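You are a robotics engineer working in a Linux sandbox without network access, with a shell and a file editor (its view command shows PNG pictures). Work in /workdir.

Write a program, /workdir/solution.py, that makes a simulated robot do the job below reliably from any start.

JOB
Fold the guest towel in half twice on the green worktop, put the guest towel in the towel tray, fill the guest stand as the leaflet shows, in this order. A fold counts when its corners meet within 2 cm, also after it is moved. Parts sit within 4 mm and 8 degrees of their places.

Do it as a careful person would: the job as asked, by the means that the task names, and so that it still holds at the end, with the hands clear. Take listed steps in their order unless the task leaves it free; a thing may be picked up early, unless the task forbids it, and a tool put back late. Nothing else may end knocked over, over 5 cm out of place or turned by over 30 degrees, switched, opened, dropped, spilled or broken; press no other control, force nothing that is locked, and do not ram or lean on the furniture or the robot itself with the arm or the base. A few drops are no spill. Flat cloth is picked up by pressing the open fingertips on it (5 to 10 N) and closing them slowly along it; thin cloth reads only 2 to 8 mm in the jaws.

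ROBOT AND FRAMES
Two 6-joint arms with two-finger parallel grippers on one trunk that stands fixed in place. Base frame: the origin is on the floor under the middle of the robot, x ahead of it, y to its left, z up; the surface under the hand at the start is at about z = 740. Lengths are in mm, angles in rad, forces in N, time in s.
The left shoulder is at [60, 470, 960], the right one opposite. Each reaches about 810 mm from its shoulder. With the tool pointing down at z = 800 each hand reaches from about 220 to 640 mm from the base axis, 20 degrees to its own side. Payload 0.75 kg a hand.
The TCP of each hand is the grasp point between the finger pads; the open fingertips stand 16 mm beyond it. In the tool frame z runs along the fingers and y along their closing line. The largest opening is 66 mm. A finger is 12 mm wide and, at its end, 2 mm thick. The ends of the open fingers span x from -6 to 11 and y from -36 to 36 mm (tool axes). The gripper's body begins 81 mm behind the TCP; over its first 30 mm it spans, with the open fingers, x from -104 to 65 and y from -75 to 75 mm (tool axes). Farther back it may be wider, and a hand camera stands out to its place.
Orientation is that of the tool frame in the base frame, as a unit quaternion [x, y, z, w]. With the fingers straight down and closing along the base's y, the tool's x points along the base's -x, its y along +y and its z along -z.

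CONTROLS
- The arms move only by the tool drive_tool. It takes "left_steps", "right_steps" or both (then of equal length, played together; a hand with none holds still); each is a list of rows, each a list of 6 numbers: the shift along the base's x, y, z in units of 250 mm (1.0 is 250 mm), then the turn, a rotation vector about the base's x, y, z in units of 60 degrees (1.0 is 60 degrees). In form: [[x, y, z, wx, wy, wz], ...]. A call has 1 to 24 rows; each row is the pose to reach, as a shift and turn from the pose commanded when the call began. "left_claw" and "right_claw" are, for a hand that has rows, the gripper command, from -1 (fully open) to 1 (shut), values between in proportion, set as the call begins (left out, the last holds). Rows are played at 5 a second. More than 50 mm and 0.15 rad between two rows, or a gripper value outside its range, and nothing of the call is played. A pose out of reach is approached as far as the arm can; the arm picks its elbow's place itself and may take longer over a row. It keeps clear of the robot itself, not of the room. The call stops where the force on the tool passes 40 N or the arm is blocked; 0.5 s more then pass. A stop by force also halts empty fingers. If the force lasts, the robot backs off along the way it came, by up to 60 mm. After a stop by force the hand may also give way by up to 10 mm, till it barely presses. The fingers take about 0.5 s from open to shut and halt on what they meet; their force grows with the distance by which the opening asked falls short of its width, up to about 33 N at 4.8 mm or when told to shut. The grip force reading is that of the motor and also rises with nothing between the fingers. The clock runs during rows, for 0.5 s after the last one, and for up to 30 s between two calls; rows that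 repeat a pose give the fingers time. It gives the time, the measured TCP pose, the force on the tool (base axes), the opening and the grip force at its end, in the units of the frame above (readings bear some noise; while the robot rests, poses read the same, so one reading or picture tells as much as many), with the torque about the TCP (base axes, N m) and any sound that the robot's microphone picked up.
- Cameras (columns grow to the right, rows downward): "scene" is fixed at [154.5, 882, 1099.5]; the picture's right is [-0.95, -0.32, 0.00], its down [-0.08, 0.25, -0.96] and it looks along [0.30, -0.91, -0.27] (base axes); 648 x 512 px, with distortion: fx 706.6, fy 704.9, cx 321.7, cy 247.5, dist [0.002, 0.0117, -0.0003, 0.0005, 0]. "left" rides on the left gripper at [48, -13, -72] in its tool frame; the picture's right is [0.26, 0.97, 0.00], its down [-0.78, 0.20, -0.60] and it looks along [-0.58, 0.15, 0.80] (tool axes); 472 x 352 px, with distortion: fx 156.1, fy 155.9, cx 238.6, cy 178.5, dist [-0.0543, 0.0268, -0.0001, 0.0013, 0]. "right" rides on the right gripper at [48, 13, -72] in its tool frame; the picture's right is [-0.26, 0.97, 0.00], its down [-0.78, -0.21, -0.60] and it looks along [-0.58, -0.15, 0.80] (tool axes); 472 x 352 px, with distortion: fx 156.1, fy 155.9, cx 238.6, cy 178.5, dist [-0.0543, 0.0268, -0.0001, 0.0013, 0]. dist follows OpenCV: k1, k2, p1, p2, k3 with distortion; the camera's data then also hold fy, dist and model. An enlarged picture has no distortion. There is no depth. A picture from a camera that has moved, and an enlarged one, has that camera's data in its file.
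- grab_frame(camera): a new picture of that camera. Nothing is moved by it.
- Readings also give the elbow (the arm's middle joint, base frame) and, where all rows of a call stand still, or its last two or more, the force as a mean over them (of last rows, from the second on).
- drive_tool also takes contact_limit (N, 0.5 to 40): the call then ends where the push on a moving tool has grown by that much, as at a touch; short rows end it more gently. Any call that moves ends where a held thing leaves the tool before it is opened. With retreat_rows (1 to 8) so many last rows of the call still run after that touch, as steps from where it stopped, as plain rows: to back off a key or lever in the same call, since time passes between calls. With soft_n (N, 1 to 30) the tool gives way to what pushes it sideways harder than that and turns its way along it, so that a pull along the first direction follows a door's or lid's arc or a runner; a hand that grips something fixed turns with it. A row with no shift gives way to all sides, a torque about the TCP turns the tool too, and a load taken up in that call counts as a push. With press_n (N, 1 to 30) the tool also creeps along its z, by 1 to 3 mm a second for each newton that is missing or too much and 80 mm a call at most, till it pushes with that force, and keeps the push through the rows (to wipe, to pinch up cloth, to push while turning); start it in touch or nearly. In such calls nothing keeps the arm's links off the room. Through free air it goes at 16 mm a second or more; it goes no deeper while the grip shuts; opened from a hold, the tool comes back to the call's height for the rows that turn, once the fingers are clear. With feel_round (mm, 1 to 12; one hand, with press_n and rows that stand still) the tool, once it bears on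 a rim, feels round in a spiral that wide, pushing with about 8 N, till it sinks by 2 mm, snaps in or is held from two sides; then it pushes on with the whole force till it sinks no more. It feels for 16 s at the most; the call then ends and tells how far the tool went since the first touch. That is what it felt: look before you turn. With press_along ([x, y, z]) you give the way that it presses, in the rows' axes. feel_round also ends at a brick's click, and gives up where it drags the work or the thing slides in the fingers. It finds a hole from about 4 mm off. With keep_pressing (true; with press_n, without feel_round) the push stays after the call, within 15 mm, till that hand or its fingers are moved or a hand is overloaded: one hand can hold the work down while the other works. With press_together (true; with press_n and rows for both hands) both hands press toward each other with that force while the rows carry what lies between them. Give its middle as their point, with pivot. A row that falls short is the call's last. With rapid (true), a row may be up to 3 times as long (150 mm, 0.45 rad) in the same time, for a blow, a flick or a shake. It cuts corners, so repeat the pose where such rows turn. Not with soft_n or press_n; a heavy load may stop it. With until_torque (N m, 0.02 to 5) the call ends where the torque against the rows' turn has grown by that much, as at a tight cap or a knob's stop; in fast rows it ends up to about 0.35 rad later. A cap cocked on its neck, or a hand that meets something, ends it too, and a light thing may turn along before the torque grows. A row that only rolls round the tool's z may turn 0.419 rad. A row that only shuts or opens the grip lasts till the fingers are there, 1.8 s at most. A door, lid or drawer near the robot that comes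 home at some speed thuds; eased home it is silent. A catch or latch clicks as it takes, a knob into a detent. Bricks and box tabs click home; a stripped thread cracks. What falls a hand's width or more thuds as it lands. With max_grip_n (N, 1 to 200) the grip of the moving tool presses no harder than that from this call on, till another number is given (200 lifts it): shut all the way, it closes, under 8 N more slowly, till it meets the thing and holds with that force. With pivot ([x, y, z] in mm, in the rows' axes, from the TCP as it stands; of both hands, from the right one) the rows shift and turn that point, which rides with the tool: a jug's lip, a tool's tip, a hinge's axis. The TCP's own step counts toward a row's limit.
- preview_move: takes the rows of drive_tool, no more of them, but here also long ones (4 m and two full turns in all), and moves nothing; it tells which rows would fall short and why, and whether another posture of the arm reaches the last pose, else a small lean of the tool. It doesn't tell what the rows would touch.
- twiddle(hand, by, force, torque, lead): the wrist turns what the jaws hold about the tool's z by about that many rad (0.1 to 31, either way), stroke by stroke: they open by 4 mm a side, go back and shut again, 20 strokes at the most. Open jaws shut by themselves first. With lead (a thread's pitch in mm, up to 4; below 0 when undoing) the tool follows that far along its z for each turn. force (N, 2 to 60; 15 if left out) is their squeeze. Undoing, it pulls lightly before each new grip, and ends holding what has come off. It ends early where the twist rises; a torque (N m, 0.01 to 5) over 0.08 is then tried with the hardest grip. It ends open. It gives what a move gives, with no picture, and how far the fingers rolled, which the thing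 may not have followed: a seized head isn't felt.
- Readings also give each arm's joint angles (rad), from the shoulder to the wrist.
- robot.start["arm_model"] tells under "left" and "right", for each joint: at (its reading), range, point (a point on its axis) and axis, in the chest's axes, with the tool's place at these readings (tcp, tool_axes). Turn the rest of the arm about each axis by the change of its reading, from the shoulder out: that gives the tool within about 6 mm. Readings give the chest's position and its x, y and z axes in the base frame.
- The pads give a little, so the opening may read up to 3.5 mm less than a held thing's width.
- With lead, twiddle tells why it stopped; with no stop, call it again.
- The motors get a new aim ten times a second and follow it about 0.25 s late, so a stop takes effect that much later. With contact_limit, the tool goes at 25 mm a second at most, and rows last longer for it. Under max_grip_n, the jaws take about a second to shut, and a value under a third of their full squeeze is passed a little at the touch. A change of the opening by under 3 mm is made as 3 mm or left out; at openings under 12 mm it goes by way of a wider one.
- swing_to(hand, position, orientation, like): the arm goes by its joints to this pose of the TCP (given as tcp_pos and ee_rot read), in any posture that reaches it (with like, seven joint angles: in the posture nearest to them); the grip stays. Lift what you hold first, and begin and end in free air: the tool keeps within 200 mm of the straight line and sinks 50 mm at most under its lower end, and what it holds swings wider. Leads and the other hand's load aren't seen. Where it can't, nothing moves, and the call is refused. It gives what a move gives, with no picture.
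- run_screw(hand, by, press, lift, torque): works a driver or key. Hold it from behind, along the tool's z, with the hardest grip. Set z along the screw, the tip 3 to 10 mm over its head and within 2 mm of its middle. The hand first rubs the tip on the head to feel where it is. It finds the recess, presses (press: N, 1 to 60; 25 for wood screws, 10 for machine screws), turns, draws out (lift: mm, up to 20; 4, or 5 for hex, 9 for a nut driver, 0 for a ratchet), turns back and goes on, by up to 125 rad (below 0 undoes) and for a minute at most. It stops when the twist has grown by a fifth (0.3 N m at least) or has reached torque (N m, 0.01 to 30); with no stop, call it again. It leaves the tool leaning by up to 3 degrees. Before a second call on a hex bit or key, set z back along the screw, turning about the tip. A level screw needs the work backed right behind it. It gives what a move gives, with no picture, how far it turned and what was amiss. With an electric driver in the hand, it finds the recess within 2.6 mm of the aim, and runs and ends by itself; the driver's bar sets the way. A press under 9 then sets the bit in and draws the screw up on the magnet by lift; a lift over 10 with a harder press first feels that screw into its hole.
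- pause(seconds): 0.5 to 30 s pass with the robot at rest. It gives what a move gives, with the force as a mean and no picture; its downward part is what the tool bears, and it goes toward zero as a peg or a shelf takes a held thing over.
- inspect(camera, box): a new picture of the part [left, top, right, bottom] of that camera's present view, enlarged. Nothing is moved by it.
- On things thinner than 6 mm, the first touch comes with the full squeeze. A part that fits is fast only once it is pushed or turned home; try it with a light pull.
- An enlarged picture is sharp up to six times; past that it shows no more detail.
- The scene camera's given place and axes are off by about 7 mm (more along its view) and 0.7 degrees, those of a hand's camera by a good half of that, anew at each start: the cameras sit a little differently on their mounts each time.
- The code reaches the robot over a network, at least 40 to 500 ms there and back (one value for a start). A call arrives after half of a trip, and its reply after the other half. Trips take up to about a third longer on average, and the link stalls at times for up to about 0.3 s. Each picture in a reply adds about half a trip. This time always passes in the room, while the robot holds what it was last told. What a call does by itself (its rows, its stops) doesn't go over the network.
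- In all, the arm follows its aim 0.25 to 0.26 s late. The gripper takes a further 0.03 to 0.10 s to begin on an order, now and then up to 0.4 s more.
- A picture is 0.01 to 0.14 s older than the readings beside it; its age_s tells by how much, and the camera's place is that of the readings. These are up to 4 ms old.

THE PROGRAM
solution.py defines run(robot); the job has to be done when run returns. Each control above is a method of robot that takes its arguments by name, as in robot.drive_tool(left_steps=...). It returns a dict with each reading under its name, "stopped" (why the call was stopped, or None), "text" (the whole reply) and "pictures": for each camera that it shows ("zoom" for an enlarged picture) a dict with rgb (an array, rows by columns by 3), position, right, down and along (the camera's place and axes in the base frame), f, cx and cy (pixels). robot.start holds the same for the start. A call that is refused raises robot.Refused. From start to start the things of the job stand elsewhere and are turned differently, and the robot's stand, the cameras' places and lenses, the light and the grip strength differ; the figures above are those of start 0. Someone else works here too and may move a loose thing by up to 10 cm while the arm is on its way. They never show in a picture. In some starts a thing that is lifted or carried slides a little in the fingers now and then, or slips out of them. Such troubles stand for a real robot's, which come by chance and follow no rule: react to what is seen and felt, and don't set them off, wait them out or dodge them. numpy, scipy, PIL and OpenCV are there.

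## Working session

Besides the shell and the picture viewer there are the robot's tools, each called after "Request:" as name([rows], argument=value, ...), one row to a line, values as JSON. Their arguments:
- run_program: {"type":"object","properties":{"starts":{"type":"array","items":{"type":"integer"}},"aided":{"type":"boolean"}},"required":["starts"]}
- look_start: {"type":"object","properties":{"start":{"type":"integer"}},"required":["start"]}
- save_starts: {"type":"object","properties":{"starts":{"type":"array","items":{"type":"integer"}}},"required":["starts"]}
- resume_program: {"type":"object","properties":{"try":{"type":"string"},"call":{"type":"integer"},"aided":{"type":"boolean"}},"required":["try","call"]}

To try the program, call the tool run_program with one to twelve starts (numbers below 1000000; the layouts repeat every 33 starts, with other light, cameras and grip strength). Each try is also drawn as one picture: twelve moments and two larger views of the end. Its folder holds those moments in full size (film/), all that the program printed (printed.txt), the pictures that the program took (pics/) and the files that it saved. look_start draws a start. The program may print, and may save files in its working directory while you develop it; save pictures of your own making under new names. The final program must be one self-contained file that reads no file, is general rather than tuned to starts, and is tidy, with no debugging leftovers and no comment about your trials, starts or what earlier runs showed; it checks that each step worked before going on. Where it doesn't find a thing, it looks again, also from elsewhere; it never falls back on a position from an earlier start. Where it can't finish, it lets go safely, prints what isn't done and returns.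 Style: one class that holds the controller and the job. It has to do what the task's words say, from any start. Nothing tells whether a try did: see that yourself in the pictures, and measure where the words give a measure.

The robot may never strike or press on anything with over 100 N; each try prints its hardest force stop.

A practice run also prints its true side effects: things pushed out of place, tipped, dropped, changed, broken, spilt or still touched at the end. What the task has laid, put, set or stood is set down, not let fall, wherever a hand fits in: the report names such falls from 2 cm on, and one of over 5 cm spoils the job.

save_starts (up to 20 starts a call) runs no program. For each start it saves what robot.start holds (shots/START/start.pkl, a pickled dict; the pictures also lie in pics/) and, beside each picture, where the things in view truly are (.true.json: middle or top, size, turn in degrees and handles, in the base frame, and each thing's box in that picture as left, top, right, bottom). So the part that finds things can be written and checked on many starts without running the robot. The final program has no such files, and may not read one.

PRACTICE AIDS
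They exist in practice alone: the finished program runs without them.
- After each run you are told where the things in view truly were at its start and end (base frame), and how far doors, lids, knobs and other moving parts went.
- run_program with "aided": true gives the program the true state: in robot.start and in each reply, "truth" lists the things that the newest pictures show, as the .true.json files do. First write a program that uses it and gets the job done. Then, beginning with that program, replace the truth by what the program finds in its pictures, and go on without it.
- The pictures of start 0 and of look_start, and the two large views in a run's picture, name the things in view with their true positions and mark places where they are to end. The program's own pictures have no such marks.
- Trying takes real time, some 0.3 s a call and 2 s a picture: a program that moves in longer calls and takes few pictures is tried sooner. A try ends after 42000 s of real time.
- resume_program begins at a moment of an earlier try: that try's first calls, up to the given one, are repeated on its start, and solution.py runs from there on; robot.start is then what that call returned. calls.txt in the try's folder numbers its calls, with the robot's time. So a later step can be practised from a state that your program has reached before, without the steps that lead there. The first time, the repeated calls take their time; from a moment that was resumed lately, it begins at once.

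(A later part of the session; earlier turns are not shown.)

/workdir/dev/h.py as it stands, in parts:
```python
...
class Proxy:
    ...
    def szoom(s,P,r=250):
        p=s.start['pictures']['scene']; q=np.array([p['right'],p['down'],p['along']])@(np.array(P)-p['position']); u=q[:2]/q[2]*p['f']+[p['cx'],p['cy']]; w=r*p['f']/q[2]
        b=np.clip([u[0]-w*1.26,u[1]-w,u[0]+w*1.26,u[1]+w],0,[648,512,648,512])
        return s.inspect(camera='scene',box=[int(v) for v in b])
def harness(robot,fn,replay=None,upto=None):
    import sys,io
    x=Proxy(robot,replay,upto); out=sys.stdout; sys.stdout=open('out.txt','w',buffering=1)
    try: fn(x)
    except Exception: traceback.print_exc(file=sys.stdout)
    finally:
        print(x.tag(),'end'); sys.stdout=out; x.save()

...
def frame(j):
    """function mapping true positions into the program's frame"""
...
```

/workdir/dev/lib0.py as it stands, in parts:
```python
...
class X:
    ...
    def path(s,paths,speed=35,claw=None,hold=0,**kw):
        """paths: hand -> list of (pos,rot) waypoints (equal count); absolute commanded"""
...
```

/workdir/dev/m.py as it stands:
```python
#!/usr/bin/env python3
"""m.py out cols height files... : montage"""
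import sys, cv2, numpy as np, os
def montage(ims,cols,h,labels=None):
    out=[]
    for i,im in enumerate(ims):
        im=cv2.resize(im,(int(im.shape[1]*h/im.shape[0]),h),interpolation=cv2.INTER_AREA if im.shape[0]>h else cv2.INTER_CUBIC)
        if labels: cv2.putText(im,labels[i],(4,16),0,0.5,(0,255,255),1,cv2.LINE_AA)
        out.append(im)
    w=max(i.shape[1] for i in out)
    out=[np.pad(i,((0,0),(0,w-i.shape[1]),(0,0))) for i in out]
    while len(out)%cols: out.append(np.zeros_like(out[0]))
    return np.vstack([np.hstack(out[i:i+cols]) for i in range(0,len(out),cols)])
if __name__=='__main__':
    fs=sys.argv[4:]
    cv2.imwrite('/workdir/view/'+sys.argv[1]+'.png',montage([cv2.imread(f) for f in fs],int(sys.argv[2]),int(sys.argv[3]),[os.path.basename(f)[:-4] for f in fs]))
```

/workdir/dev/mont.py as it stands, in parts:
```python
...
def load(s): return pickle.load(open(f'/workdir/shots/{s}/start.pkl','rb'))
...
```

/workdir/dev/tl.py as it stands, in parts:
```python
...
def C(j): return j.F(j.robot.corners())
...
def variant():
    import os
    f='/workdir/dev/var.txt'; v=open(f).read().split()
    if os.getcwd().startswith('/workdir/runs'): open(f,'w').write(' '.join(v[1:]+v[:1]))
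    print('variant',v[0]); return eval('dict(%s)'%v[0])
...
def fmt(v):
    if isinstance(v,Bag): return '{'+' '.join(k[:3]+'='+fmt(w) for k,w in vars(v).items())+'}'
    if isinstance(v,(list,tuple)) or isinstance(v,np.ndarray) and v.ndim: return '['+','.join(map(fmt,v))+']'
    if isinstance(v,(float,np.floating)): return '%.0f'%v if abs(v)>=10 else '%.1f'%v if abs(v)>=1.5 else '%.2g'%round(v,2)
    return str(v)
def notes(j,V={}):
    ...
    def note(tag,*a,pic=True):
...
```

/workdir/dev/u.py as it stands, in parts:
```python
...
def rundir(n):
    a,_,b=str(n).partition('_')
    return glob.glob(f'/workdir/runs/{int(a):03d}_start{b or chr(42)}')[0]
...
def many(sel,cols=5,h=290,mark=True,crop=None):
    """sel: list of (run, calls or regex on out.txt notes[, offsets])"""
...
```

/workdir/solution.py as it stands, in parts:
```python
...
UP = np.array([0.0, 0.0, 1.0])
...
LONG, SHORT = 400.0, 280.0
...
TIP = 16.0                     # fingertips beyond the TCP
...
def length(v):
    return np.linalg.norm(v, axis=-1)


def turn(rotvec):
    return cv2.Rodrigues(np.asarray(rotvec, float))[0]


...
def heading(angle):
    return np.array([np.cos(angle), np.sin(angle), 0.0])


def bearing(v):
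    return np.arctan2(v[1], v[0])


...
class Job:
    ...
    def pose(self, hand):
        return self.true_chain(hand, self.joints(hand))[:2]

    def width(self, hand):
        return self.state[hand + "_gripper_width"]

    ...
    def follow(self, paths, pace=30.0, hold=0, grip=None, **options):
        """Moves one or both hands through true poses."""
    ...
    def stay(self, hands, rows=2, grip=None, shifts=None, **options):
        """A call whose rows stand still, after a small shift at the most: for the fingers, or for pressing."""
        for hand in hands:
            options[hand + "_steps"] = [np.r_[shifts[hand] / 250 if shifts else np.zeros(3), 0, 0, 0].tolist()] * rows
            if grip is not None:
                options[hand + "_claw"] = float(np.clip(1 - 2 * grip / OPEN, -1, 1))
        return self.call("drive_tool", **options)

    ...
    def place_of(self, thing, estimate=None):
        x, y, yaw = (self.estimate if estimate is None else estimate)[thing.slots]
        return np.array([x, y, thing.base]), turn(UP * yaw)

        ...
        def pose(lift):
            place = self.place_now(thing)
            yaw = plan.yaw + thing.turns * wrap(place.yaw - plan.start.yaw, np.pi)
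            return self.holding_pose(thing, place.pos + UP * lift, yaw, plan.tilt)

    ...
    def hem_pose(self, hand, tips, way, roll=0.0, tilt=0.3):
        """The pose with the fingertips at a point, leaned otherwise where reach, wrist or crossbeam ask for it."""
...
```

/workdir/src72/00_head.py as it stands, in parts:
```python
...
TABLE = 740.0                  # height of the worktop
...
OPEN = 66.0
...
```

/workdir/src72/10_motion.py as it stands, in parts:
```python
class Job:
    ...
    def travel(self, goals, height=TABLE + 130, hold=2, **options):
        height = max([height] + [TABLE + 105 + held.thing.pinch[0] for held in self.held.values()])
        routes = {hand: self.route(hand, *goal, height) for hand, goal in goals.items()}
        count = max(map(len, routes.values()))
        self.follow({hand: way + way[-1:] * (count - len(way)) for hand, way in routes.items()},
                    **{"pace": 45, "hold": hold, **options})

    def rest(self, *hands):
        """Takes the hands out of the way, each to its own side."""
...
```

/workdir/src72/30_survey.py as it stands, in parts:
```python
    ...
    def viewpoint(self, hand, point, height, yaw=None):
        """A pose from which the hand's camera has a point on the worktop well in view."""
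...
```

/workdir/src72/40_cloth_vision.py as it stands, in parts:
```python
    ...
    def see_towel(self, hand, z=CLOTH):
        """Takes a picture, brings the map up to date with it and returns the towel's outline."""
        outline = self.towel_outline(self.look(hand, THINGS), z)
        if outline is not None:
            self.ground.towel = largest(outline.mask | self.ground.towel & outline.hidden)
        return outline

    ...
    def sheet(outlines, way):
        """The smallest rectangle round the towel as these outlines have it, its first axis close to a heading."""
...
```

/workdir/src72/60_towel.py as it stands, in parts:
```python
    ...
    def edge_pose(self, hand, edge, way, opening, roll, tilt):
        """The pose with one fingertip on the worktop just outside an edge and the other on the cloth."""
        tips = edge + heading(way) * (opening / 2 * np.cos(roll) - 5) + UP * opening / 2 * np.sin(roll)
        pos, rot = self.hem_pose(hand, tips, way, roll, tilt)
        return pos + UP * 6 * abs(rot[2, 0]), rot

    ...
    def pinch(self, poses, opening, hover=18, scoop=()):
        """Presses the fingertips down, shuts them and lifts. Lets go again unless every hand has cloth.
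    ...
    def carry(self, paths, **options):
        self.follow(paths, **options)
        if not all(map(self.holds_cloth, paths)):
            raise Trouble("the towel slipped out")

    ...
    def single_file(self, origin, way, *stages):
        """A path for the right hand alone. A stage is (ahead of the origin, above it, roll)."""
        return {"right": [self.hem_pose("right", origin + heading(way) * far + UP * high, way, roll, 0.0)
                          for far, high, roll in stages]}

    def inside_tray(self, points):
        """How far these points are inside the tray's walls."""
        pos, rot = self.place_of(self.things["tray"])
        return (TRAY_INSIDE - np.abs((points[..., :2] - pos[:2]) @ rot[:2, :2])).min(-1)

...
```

View /workdir/view/a.png

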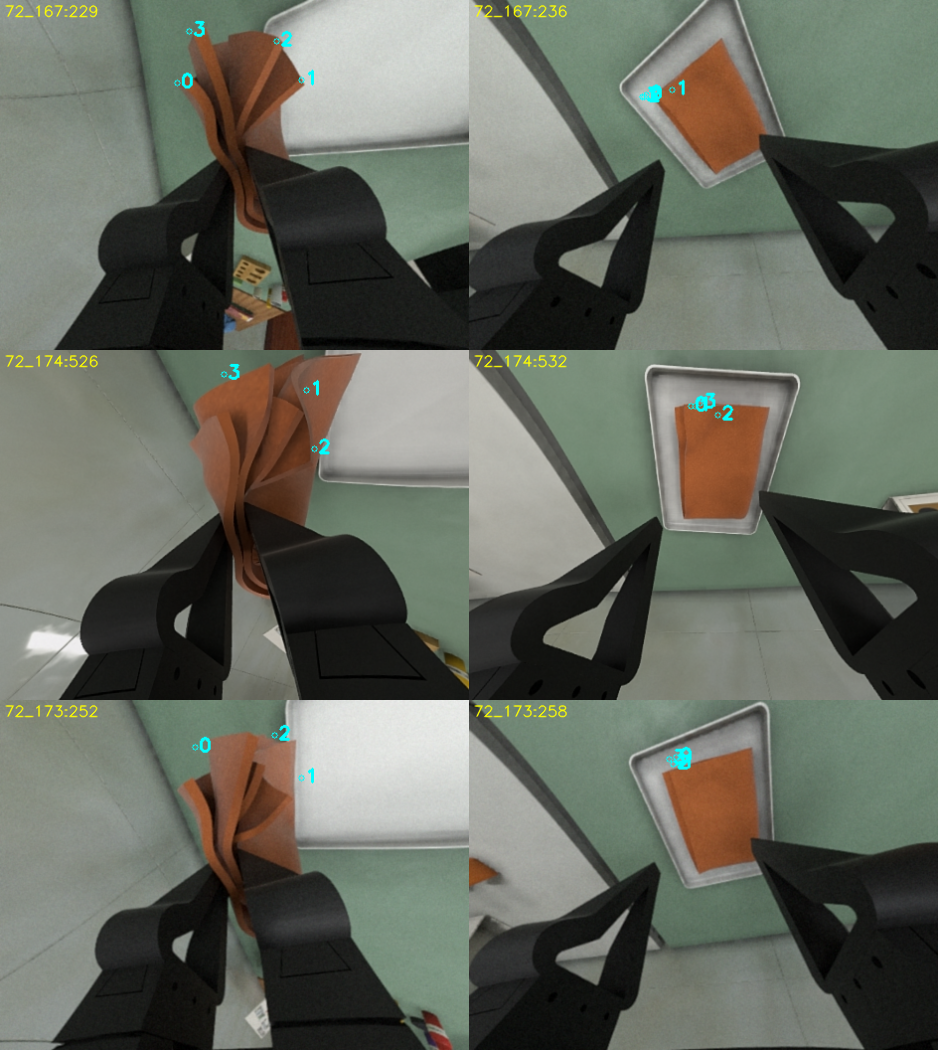

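```bash
cd /workdir; cp -r src src72; cd dev; cat > x2.py <<'E'
def exp(x):
    import h as H
    j=Job(x); x.job=j; notes(j,dict(pics=0)); note=j.note
    class Go(Exception): pass
    def n2(tag,*a,**k):
        note(tag,*a,**k)
        if tag=='over' and len(x.log)>=UPTO: raise Go
    j.note=n2; ready=j.get_ready
    def get_ready(): ready(); j.F=H.frame(j)
    j.get_ready=get_ready
    try: j.run()
    except Go: pass
    V=variant(); middle,rot=j.place_of(j.things['tray']); way=bearing(rot[:,1]*np.sign(rot[0,1])); end=middle+heading(way)*(LONG/4+12)+4*UP; F=turn(UP*way)
    def tell(t):
        x.grab_frame(camera='right'); c=(C(j)-end)@F; p,r=j.pose('right')
        print('>',len(x.log),t,'tips',fmt((p+TIP*r[:,2]-end)@F),'z',fmt(-r[:,2]@F),fmt(c.round().astype(int)))
    def go(*st,**o): j.follow({'right':[j.hem_pose('right',end+F@(f,l,h),way,r,t) for f,l,h,r,t in st]},**o)
    P=PATHS[V['p']]
    for k,st in enumerate(P):
        if st=='open': j.stay(['right'],2,grip=50)
        elif isinstance(st,int): j.stay(['right'],2,grip=st)
        else: go(*st,pace=15 if j.width('right')<20 else 20,hold=2 if j.width('right')<20 else 0)
        tell(k)
    c=C(j)[:,:2]; print('> e',length(c[:,None]-c).max().round())
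A=[(15,0,178,0,0),(-50,0,148,.25,0),(-136,0,60,.25,0)]; OUT=[(-183,0,47,.25,0),(-190,0,85,.25,0)]
PATHS=[[A,[(-155,0,41,.25,0)],[(-175,0,22,.25,0)],'open',OUT],
]
E
cat > xb.sh <<'E'
#!/bin/bash
# xb.sh exp srcdir run call
cd /workdir; ( cat $2/[0-8]*.py; echo; echo; cat dev/tl.py dev/$1; echo "
UPTO=$4
def run(robot):
    import sys; sys.path.insert(0,'/workdir/dev'); import h
    h.harness(robot,exp,'$3',$4)" ) > solution.py
E
chmod +x xb.sh; echo p=0 > var.txt; ./xb.sh x2.py src72 72_167 229
```

```text
(no output)
```

Request:
resume_program(try="072_start167", call=229, aided=true)

```text
start 167: the program ran to its end; ended at 412 s after 10 calls; force stops 0; side effects: none; picture: runs/073_start167/film.png
truly, at the start (base frame, mm): guest towel middle [461.0, -57.0, 763.0], its own corners [[373.0, -38.0, 743.0], [450.0, -124.0, 743.0], [573.0, -151.0, 743.0], [384.0, -25.0, 770.0]], 24% lying open; green worktop top [620.0, -25.0, 740.0], turned -95.0 degrees; towel tray top [550.0, -430.0, 744.0], turned -68.0 degrees; cotton pot middle [507.0, 516.0, 761.0], turned -97.0 degrees; guest tumbler middle [439.0, 387.0, 776.0], turned 172.0 degrees; wrapped guest soap middle [489.0, 176.0, 754.0], turned -27.0 degrees; blue miniature middle [361.0, 386.0, 777.0], turned -118.0 degrees; yellow miniature middle [453.0, 458.0, 777.0], turned 13.0 degrees; red miniature middle [432.0, 164.0, 777.0], turned 4.0 degrees; purple miniature middle [371.0, 38.0, 777.0], turned -26.0 degrees; pot lid middle [351.0, 284.0, 747.0], turned 122.0 degrees; tumbler cover middle [325.0, 139.0, 747.0], turned -111.0 degrees; guest stand middle [586.0, 324.0, 751.0], turned -95.0 degrees
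truly, at the end (base frame, mm): guest towel middle [550.0, -425.0, 756.0], its own corners [[487.0, -513.0, 772.0], [499.0, -469.0, 746.0], [492.0, -522.0, 747.0], [489.0, -524.0, 759.0]], 26% lying open; towel tray top [550.0, -430.0, 744.0], turned -68.0 degrees; cotton pot middle [507.0, 516.0, 761.0], turned -97.0 degrees; guest tumbler middle [439.0, 387.0, 776.0], turned 172.0 degrees; wrapped guest soap middle [625.0, 492.0, 754.0], turned 85.0 degrees; blue miniature middle [361.0, 386.0, 777.0], turned -118.0 degrees; yellow miniature middle [453.0, 458.0, 777.0], turned 13.0 degrees; red miniature middle [430.0, 301.0, 777.0], turned 31.0 degrees; purple miniature middle [397.0, 220.0, 777.0], turned -9.0 degrees; pot lid middle [351.0, 284.0, 747.0], turned 122.0 degrees; tumbler cover middle [319.0, 188.0, 747.0], turned -85.0 degrees; towel tray middle [550.0, -430.0, 752.0], turned -68.0 degrees; guest stand middle [586.0, 324.0, 751.0], turned -95.0 degrees
```

```bash
cd /workdir/dev; tail -9 ../runs/073*/out.txt | cut -c1-250; python3 -c "
from u import *
many([('73_167',[231,233,235,237,239])],3,350)"
```

```text
229 t376 over [0.19,0.14,0] C[[-42,-408,260],[-78,-388,232],[-74,-405,237],[-54,-417,258]]
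variant p=0
> 231 0 tips [-140,1.9,67] z [-0.26,0.01,0.97] [[-144,-48,94],[-171,-17,39],[-169,-52,71],[-157,-57,89]]
> 233 1 tips [-153,1.2,45] z [-0.25,0,0.97] [[-158,-49,72],[-175,-15,11],[-176,-56,54],[-170,-58,66]]
> 235 2 tips [-177,0.41,23] z [-0.25,-0.01,0.97] [[-184,-50,49],[-175,-15,2],[-196,-59,36],[-195,-58,45]]
> 237 3 tips [-177,0.17,23] z [-0.25,-0,0.97] [[-202,-52,28],[-174,-16,2],[-202,-62,3],[-205,-62,15]]
> 239 4 tips [-188,-2.1,82] z [-0.24,-0,0.97] [[-202,-52,28],[-174,-16,2],[-201,-62,3],[-205,-63,15]]
> e 56.0
[239 t412 r351] end
```

View /workdir/view/a.png

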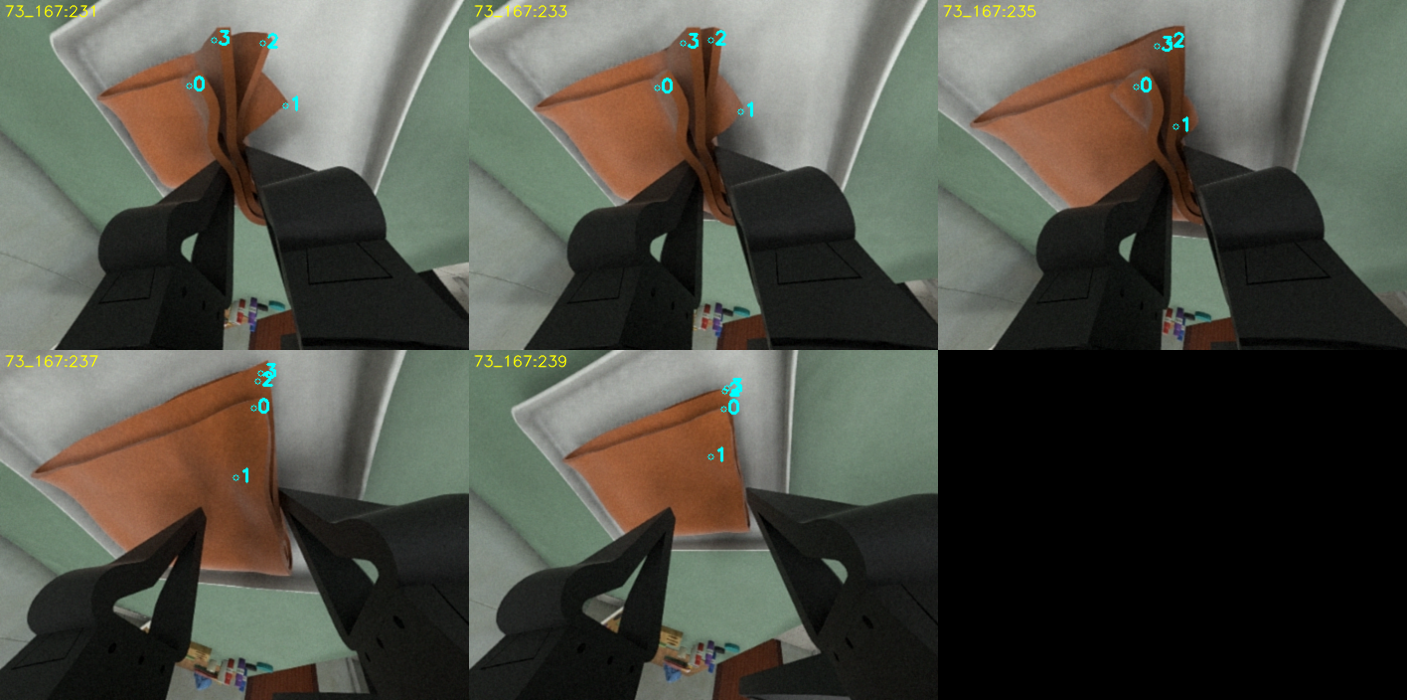

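```bash
cd /workdir/dev; python3 - <<'E'
s=open('x2.py').read()
s=s.replace("tag=='over'","tag=='sheet'").replace("        note(tag,*a,**k)\n","        note(tag,*a,**k); j.last=a\n")
s=s.replace("    V=variant(); middle","""    V=variant(); j.note=note; pack=j.last[0]; way=pack.way; edge=pack.middle+turn(UP*way)@(-pack.size[0]/2,V['y'],0); j.rest('left')
    j.follow(j.single_file(edge,way,(20,110,0)),hold=2); j.see_towel('right',TABLE+12)
    print(j.pinch({'right':j.edge_pose('right',edge,way,60,.4,0.)},60,28,((50,5),(40,4),(28,0))))
    j.carry(j.single_file(edge,way,(30,50,.4),(80,120,0),(120,225,0)),pace=20,hold=2)
    middle""")
s=s.replace("    P=PATHS","    end=end+F[:,1]*(V['y']+4); go((15,0,225,0,0),pace=25,hold=4); tell('over'); x.szoom(end+UP*110,190)\n    P=PATHS")
s=s.replace("    c=C(j)[:,:2]; print","    j.travel({'right':j.viewpoint('right',middle,240)},grip={'right':OPEN}); o=j.see_towel('right',TABLE+20); h=j.sheet([o],way); print('>',len(x.log),fmt((h.middle-middle)@F),fmt([h.way-way,h.size,h.fill,j.inside_tray(o.points).min()]))\n    c=C(j)[:,:2]; print")
s=s.replace("OUT],\n]","OUT],\n[[(15,0,178,0,0),(-50,0,148,0,0),(-136,0,60,0,0)],[(-155,0,41,.1,0)],[(-175,0,22,.25,0)],'open',OUT],\n]")
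open('x3.py','w').write(s)
E
echo p=0,y=-26 p=1,y=-26 > var.txt; ./xb.sh x3.py src72 72_167 213
```

```text
(no output)
```

Request:
resume_program(try="072_start167", call=213, aided=true)

```text
start 167: the program ran to its end; ended at 414 s after 30 calls; force stops 0; side effects: none; picture: runs/074_start167/film.png
truly, at the start (base frame, mm): guest towel middle [461.0, -57.0, 763.0], its own corners [[373.0, -38.0, 743.0], [450.0, -124.0, 743.0], [573.0, -151.0, 743.0], [384.0, -25.0, 770.0]], 24% lying open; green worktop top [620.0, -25.0, 740.0], turned -95.0 degrees; towel tray top [550.0, -430.0, 744.0], turned -68.0 degrees; cotton pot middle [507.0, 516.0, 761.0], turned -97.0 degrees; guest tumbler middle [439.0, 387.0, 776.0], turned 172.0 degrees; wrapped guest soap middle [489.0, 176.0, 754.0], turned -27.0 degrees; blue miniature middle [361.0, 386.0, 777.0], turned -118.0 degrees; yellow miniature middle [453.0, 458.0, 777.0], turned 13.0 degrees; red miniature middle [432.0, 164.0, 777.0], turned 4.0 degrees; purple miniature middle [371.0, 38.0, 777.0], turned -26.0 degrees; pot lid middle [351.0, 284.0, 747.0], turned 122.0 degrees; tumbler cover middle [325.0, 139.0, 747.0], turned -111.0 degrees; guest stand middle [586.0, 324.0, 751.0], turned -95.0 degrees
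truly, at the end (base frame, mm): guest towel middle [549.0, -440.0, 756.0], its own corners [[472.0, -516.0, 769.0], [471.0, -525.0, 747.0], [474.0, -532.0, 752.0], [472.0, -528.0, 759.0]], 26% lying open; green worktop top [620.0, -25.0, 740.0], turned -95.0 degrees; towel tray top [550.0, -430.0, 744.0], turned -68.0 degrees; cotton pot middle [507.0, 516.0, 761.0], turned -97.0 degrees; guest tumbler middle [439.0, 387.0, 776.0], turned 172.0 degrees; wrapped guest soap middle [625.0, 492.0, 754.0], turned 85.0 degrees; blue miniature middle [361.0, 386.0, 777.0], turned -118.0 degrees; yellow miniature middle [453.0, 458.0, 777.0], turned 13.0 degrees; red miniature middle [430.0, 301.0, 777.0], turned 31.0 degrees; purple miniature middle [397.0, 220.0, 777.0], turned -9.0 degrees; pot lid middle [351.0, 284.0, 747.0], turned 122.0 degrees; tumbler cover middle [319.0, 188.0, 747.0], turned -85.0 degrees; towel tray middle [550.0, -430.0, 752.0], turned -68.0 degrees; guest stand middle [586.0, 324.0, 751.0], turned -95.0 degrees
```

```bash
cd /workdir/dev; tail -14 ../runs/074*/out.txt | cut -c1-250; python3 -c "
from u import *
import re
c=[int(k) for k in re.findall(r'^> (\d+)',open(rundir('74_167')+'/out.txt').read(),re.M)]
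many([('74_167',[c[0],c[0]+1,c[1],c[3],c[-2],c[-1]])],3,350)"
```

```text
213 t344 sheet {mid=[478,0.2,740] way=0.46 siz=[212,140] fil=0.94} C[[-67,16,24],[-71,9,3],[-72,2,8],[-73,5,15]]
variant p=0,y=-26
220 t378 pressed [[0.6,1,0.9]]
225 t386 pinched  r12{0:[27,-17,-22],1:[30,21,9],2:[41,18,0],3:[41,4,-22]}
True
> 229 over tips [15,-0.96,225] z [-0.34,0.1,0.94] [[13,-24,268],[-12,-31,223],[-10,-41,234],[-5,-39,260]]
> 232 0 tips [-139,3.0,68] z [-0.25,-0.01,0.97] [[-137,-24,109],[-166,-26,65],[-163,-37,75],[-155,-40,101]]
> 234 1 tips [-155,-1.3,45] z [-0.25,-0,0.97] [[-152,-29,86],[-182,-29,43],[-180,-41,54],[-170,-43,79]]
> 236 2 tips [-176,0.62,23] z [-0.25,0.01,0.97] [[-171,-23,65],[-203,-26,21],[-203,-37,33],[-191,-40,58]]
> 238 3 tips [-176,0.79,22] z [-0.25,0,0.97] [[-202,-28,52],[-221,-34,3],[-214,-40,29],[-211,-37,41]]
> 240 4 tips [-189,-1.5,83] z [-0.25,-0,0.97] [[-217,-27,25],[-221,-35,3],[-221,-43,8],[-221,-38,15]]
> 243 [-0.63,-8.1,0] [-0.15,[198,142],0.97,14]
> e 16.0
[243 t414 r476] end
```

View /workdir/view/a.png

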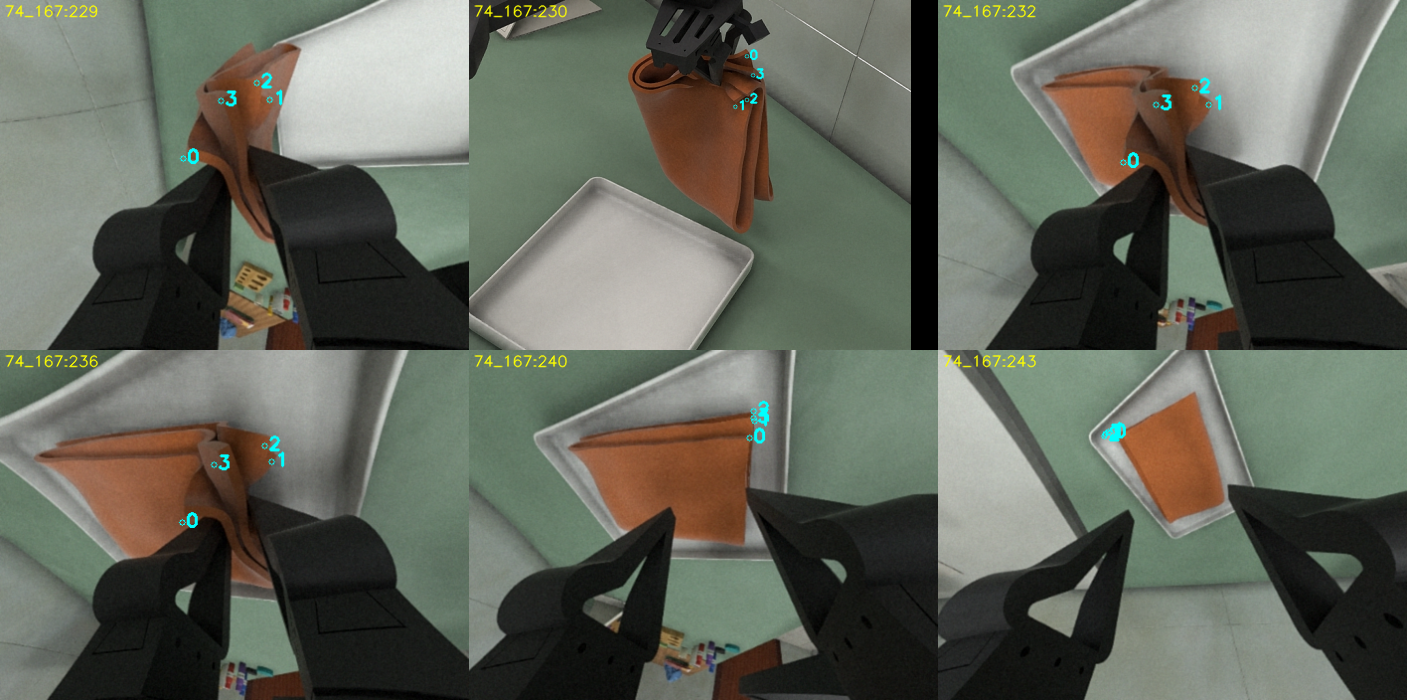

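```bash
cd /workdir/dev; grep -A1 'PLAN.*purple' ../runs/072_start165/out.txt | grep -v '^--\|Trying' | cut -c1-90 | tr '\n' ';'; echo; grep 'PLAN.*purple' ../runs/072_start174/out.txt | head -5; python3 - <<'E'
from u import *
st,log=pickle.load(open(rundir('72_174')+'/log.pkl','rb'))
print([t for t in log[631][2]['truth'] if 'purple' in t['name']])
st,log=pickle.load(open(rundir('72_165')+'/log.pkl','rb')); K=[]
for i in range(425,500):
    for t in log[i-1][2].get('truth',[]):
        if 'purple' in t['name'] and log[i-1][0]=='grab_frame': print(i,t['centre'][2],t.get('tilt'),end=' | '); K.append(i)
many([('72_174',[611,630,632]),('72_165',K[6:9])],3,350)
E
```

```text
PLAN 19.8 purple miniature left 13.4 0.33 None False;   sunk -0.2;PLAN 469.6 purple miniature left 9.7 0.33 None False;   either 287 blue miniature False -1.00 0.49 None [378,273,0.06];PLAN 638.2 purple miniature left 9.7 0.33 stand False;   sunk 14.7;PLAN 671.4 purple miniature left 11.7 -0.09 None False;PLAN 675.1 purple miniature left 9.1 0.35 stand False;PLAN 685.1 purple miniature left 11.6 -0.1 None False;PLAN 688.9 purple miniature left 9.1 0.34 stand False;PLAN 700.0 purple miniature left 11.6 -0.1 None False;PLAN 703.8 purple miniature left 9.1 0.34 stand False;PLAN 712.0 purple miniature left 11.7 -0.09 None False;PLAN 715.8 purple miniature left 9.2 0.34 stand False;PLAN 724.2 purple miniature left 11.7 -0.09 None False;PLAN 727.9 purple miniature left 9.2 0.34 stand False;PLAN 736.3 purple miniature left 11.7 -0.1 None False;PLAN 740.0 purple miniature left 9.3 0.34 stand False;PLAN 750.8 purple miniature left 11.7 -0.09 None False;PLAN 754.6 purple miniature left 9.5 0.31 stand False;   sunk 1.6;
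PLAN 35.1 purple miniature left 14.1 0.33 None False
PLAN 1232.3 purple miniature left 11.5 0.33 stand False
PLAN 1282.2 purple miniature left 9.4 0.7 UP True
[{'name': 'purple miniature', 'centre': [571.0, 285.0, 768.0], 'size': [26.0, 26.0, 75.0], 'yaw': 161.0, 'tilt': 63, 'foot_top_z': [734.0, 801.0]}]
426 899.0 25 | 428 869.0 2 | 430 812.0 1 | 432 807.0 1 | 435 897.0 26 | 437 870.0 2 | 439 810.0 1 | 442 803.0 1 | 445 897.0 25 | 447 870.0 2 | 449 813.0 1 | 452 895.0 25 | 454 871.0 3 | 456 815.0 0 | 459 896.0 25 | 461 870.0 3 | 463 812.0 0 | 466 892.0 25 | 468 867.0 3 | 470 810.0 0 | 473 805.0 1 | 476 894.0 23 | 478 872.0 2 | 480 812.0 1 | 483 805.0 0 | 492 785.0 0 | 494 785.0 0 | 495 785.0 0 | 496 785.0 0 | 498 785.0 0 | 499 785.0 0 | 
```

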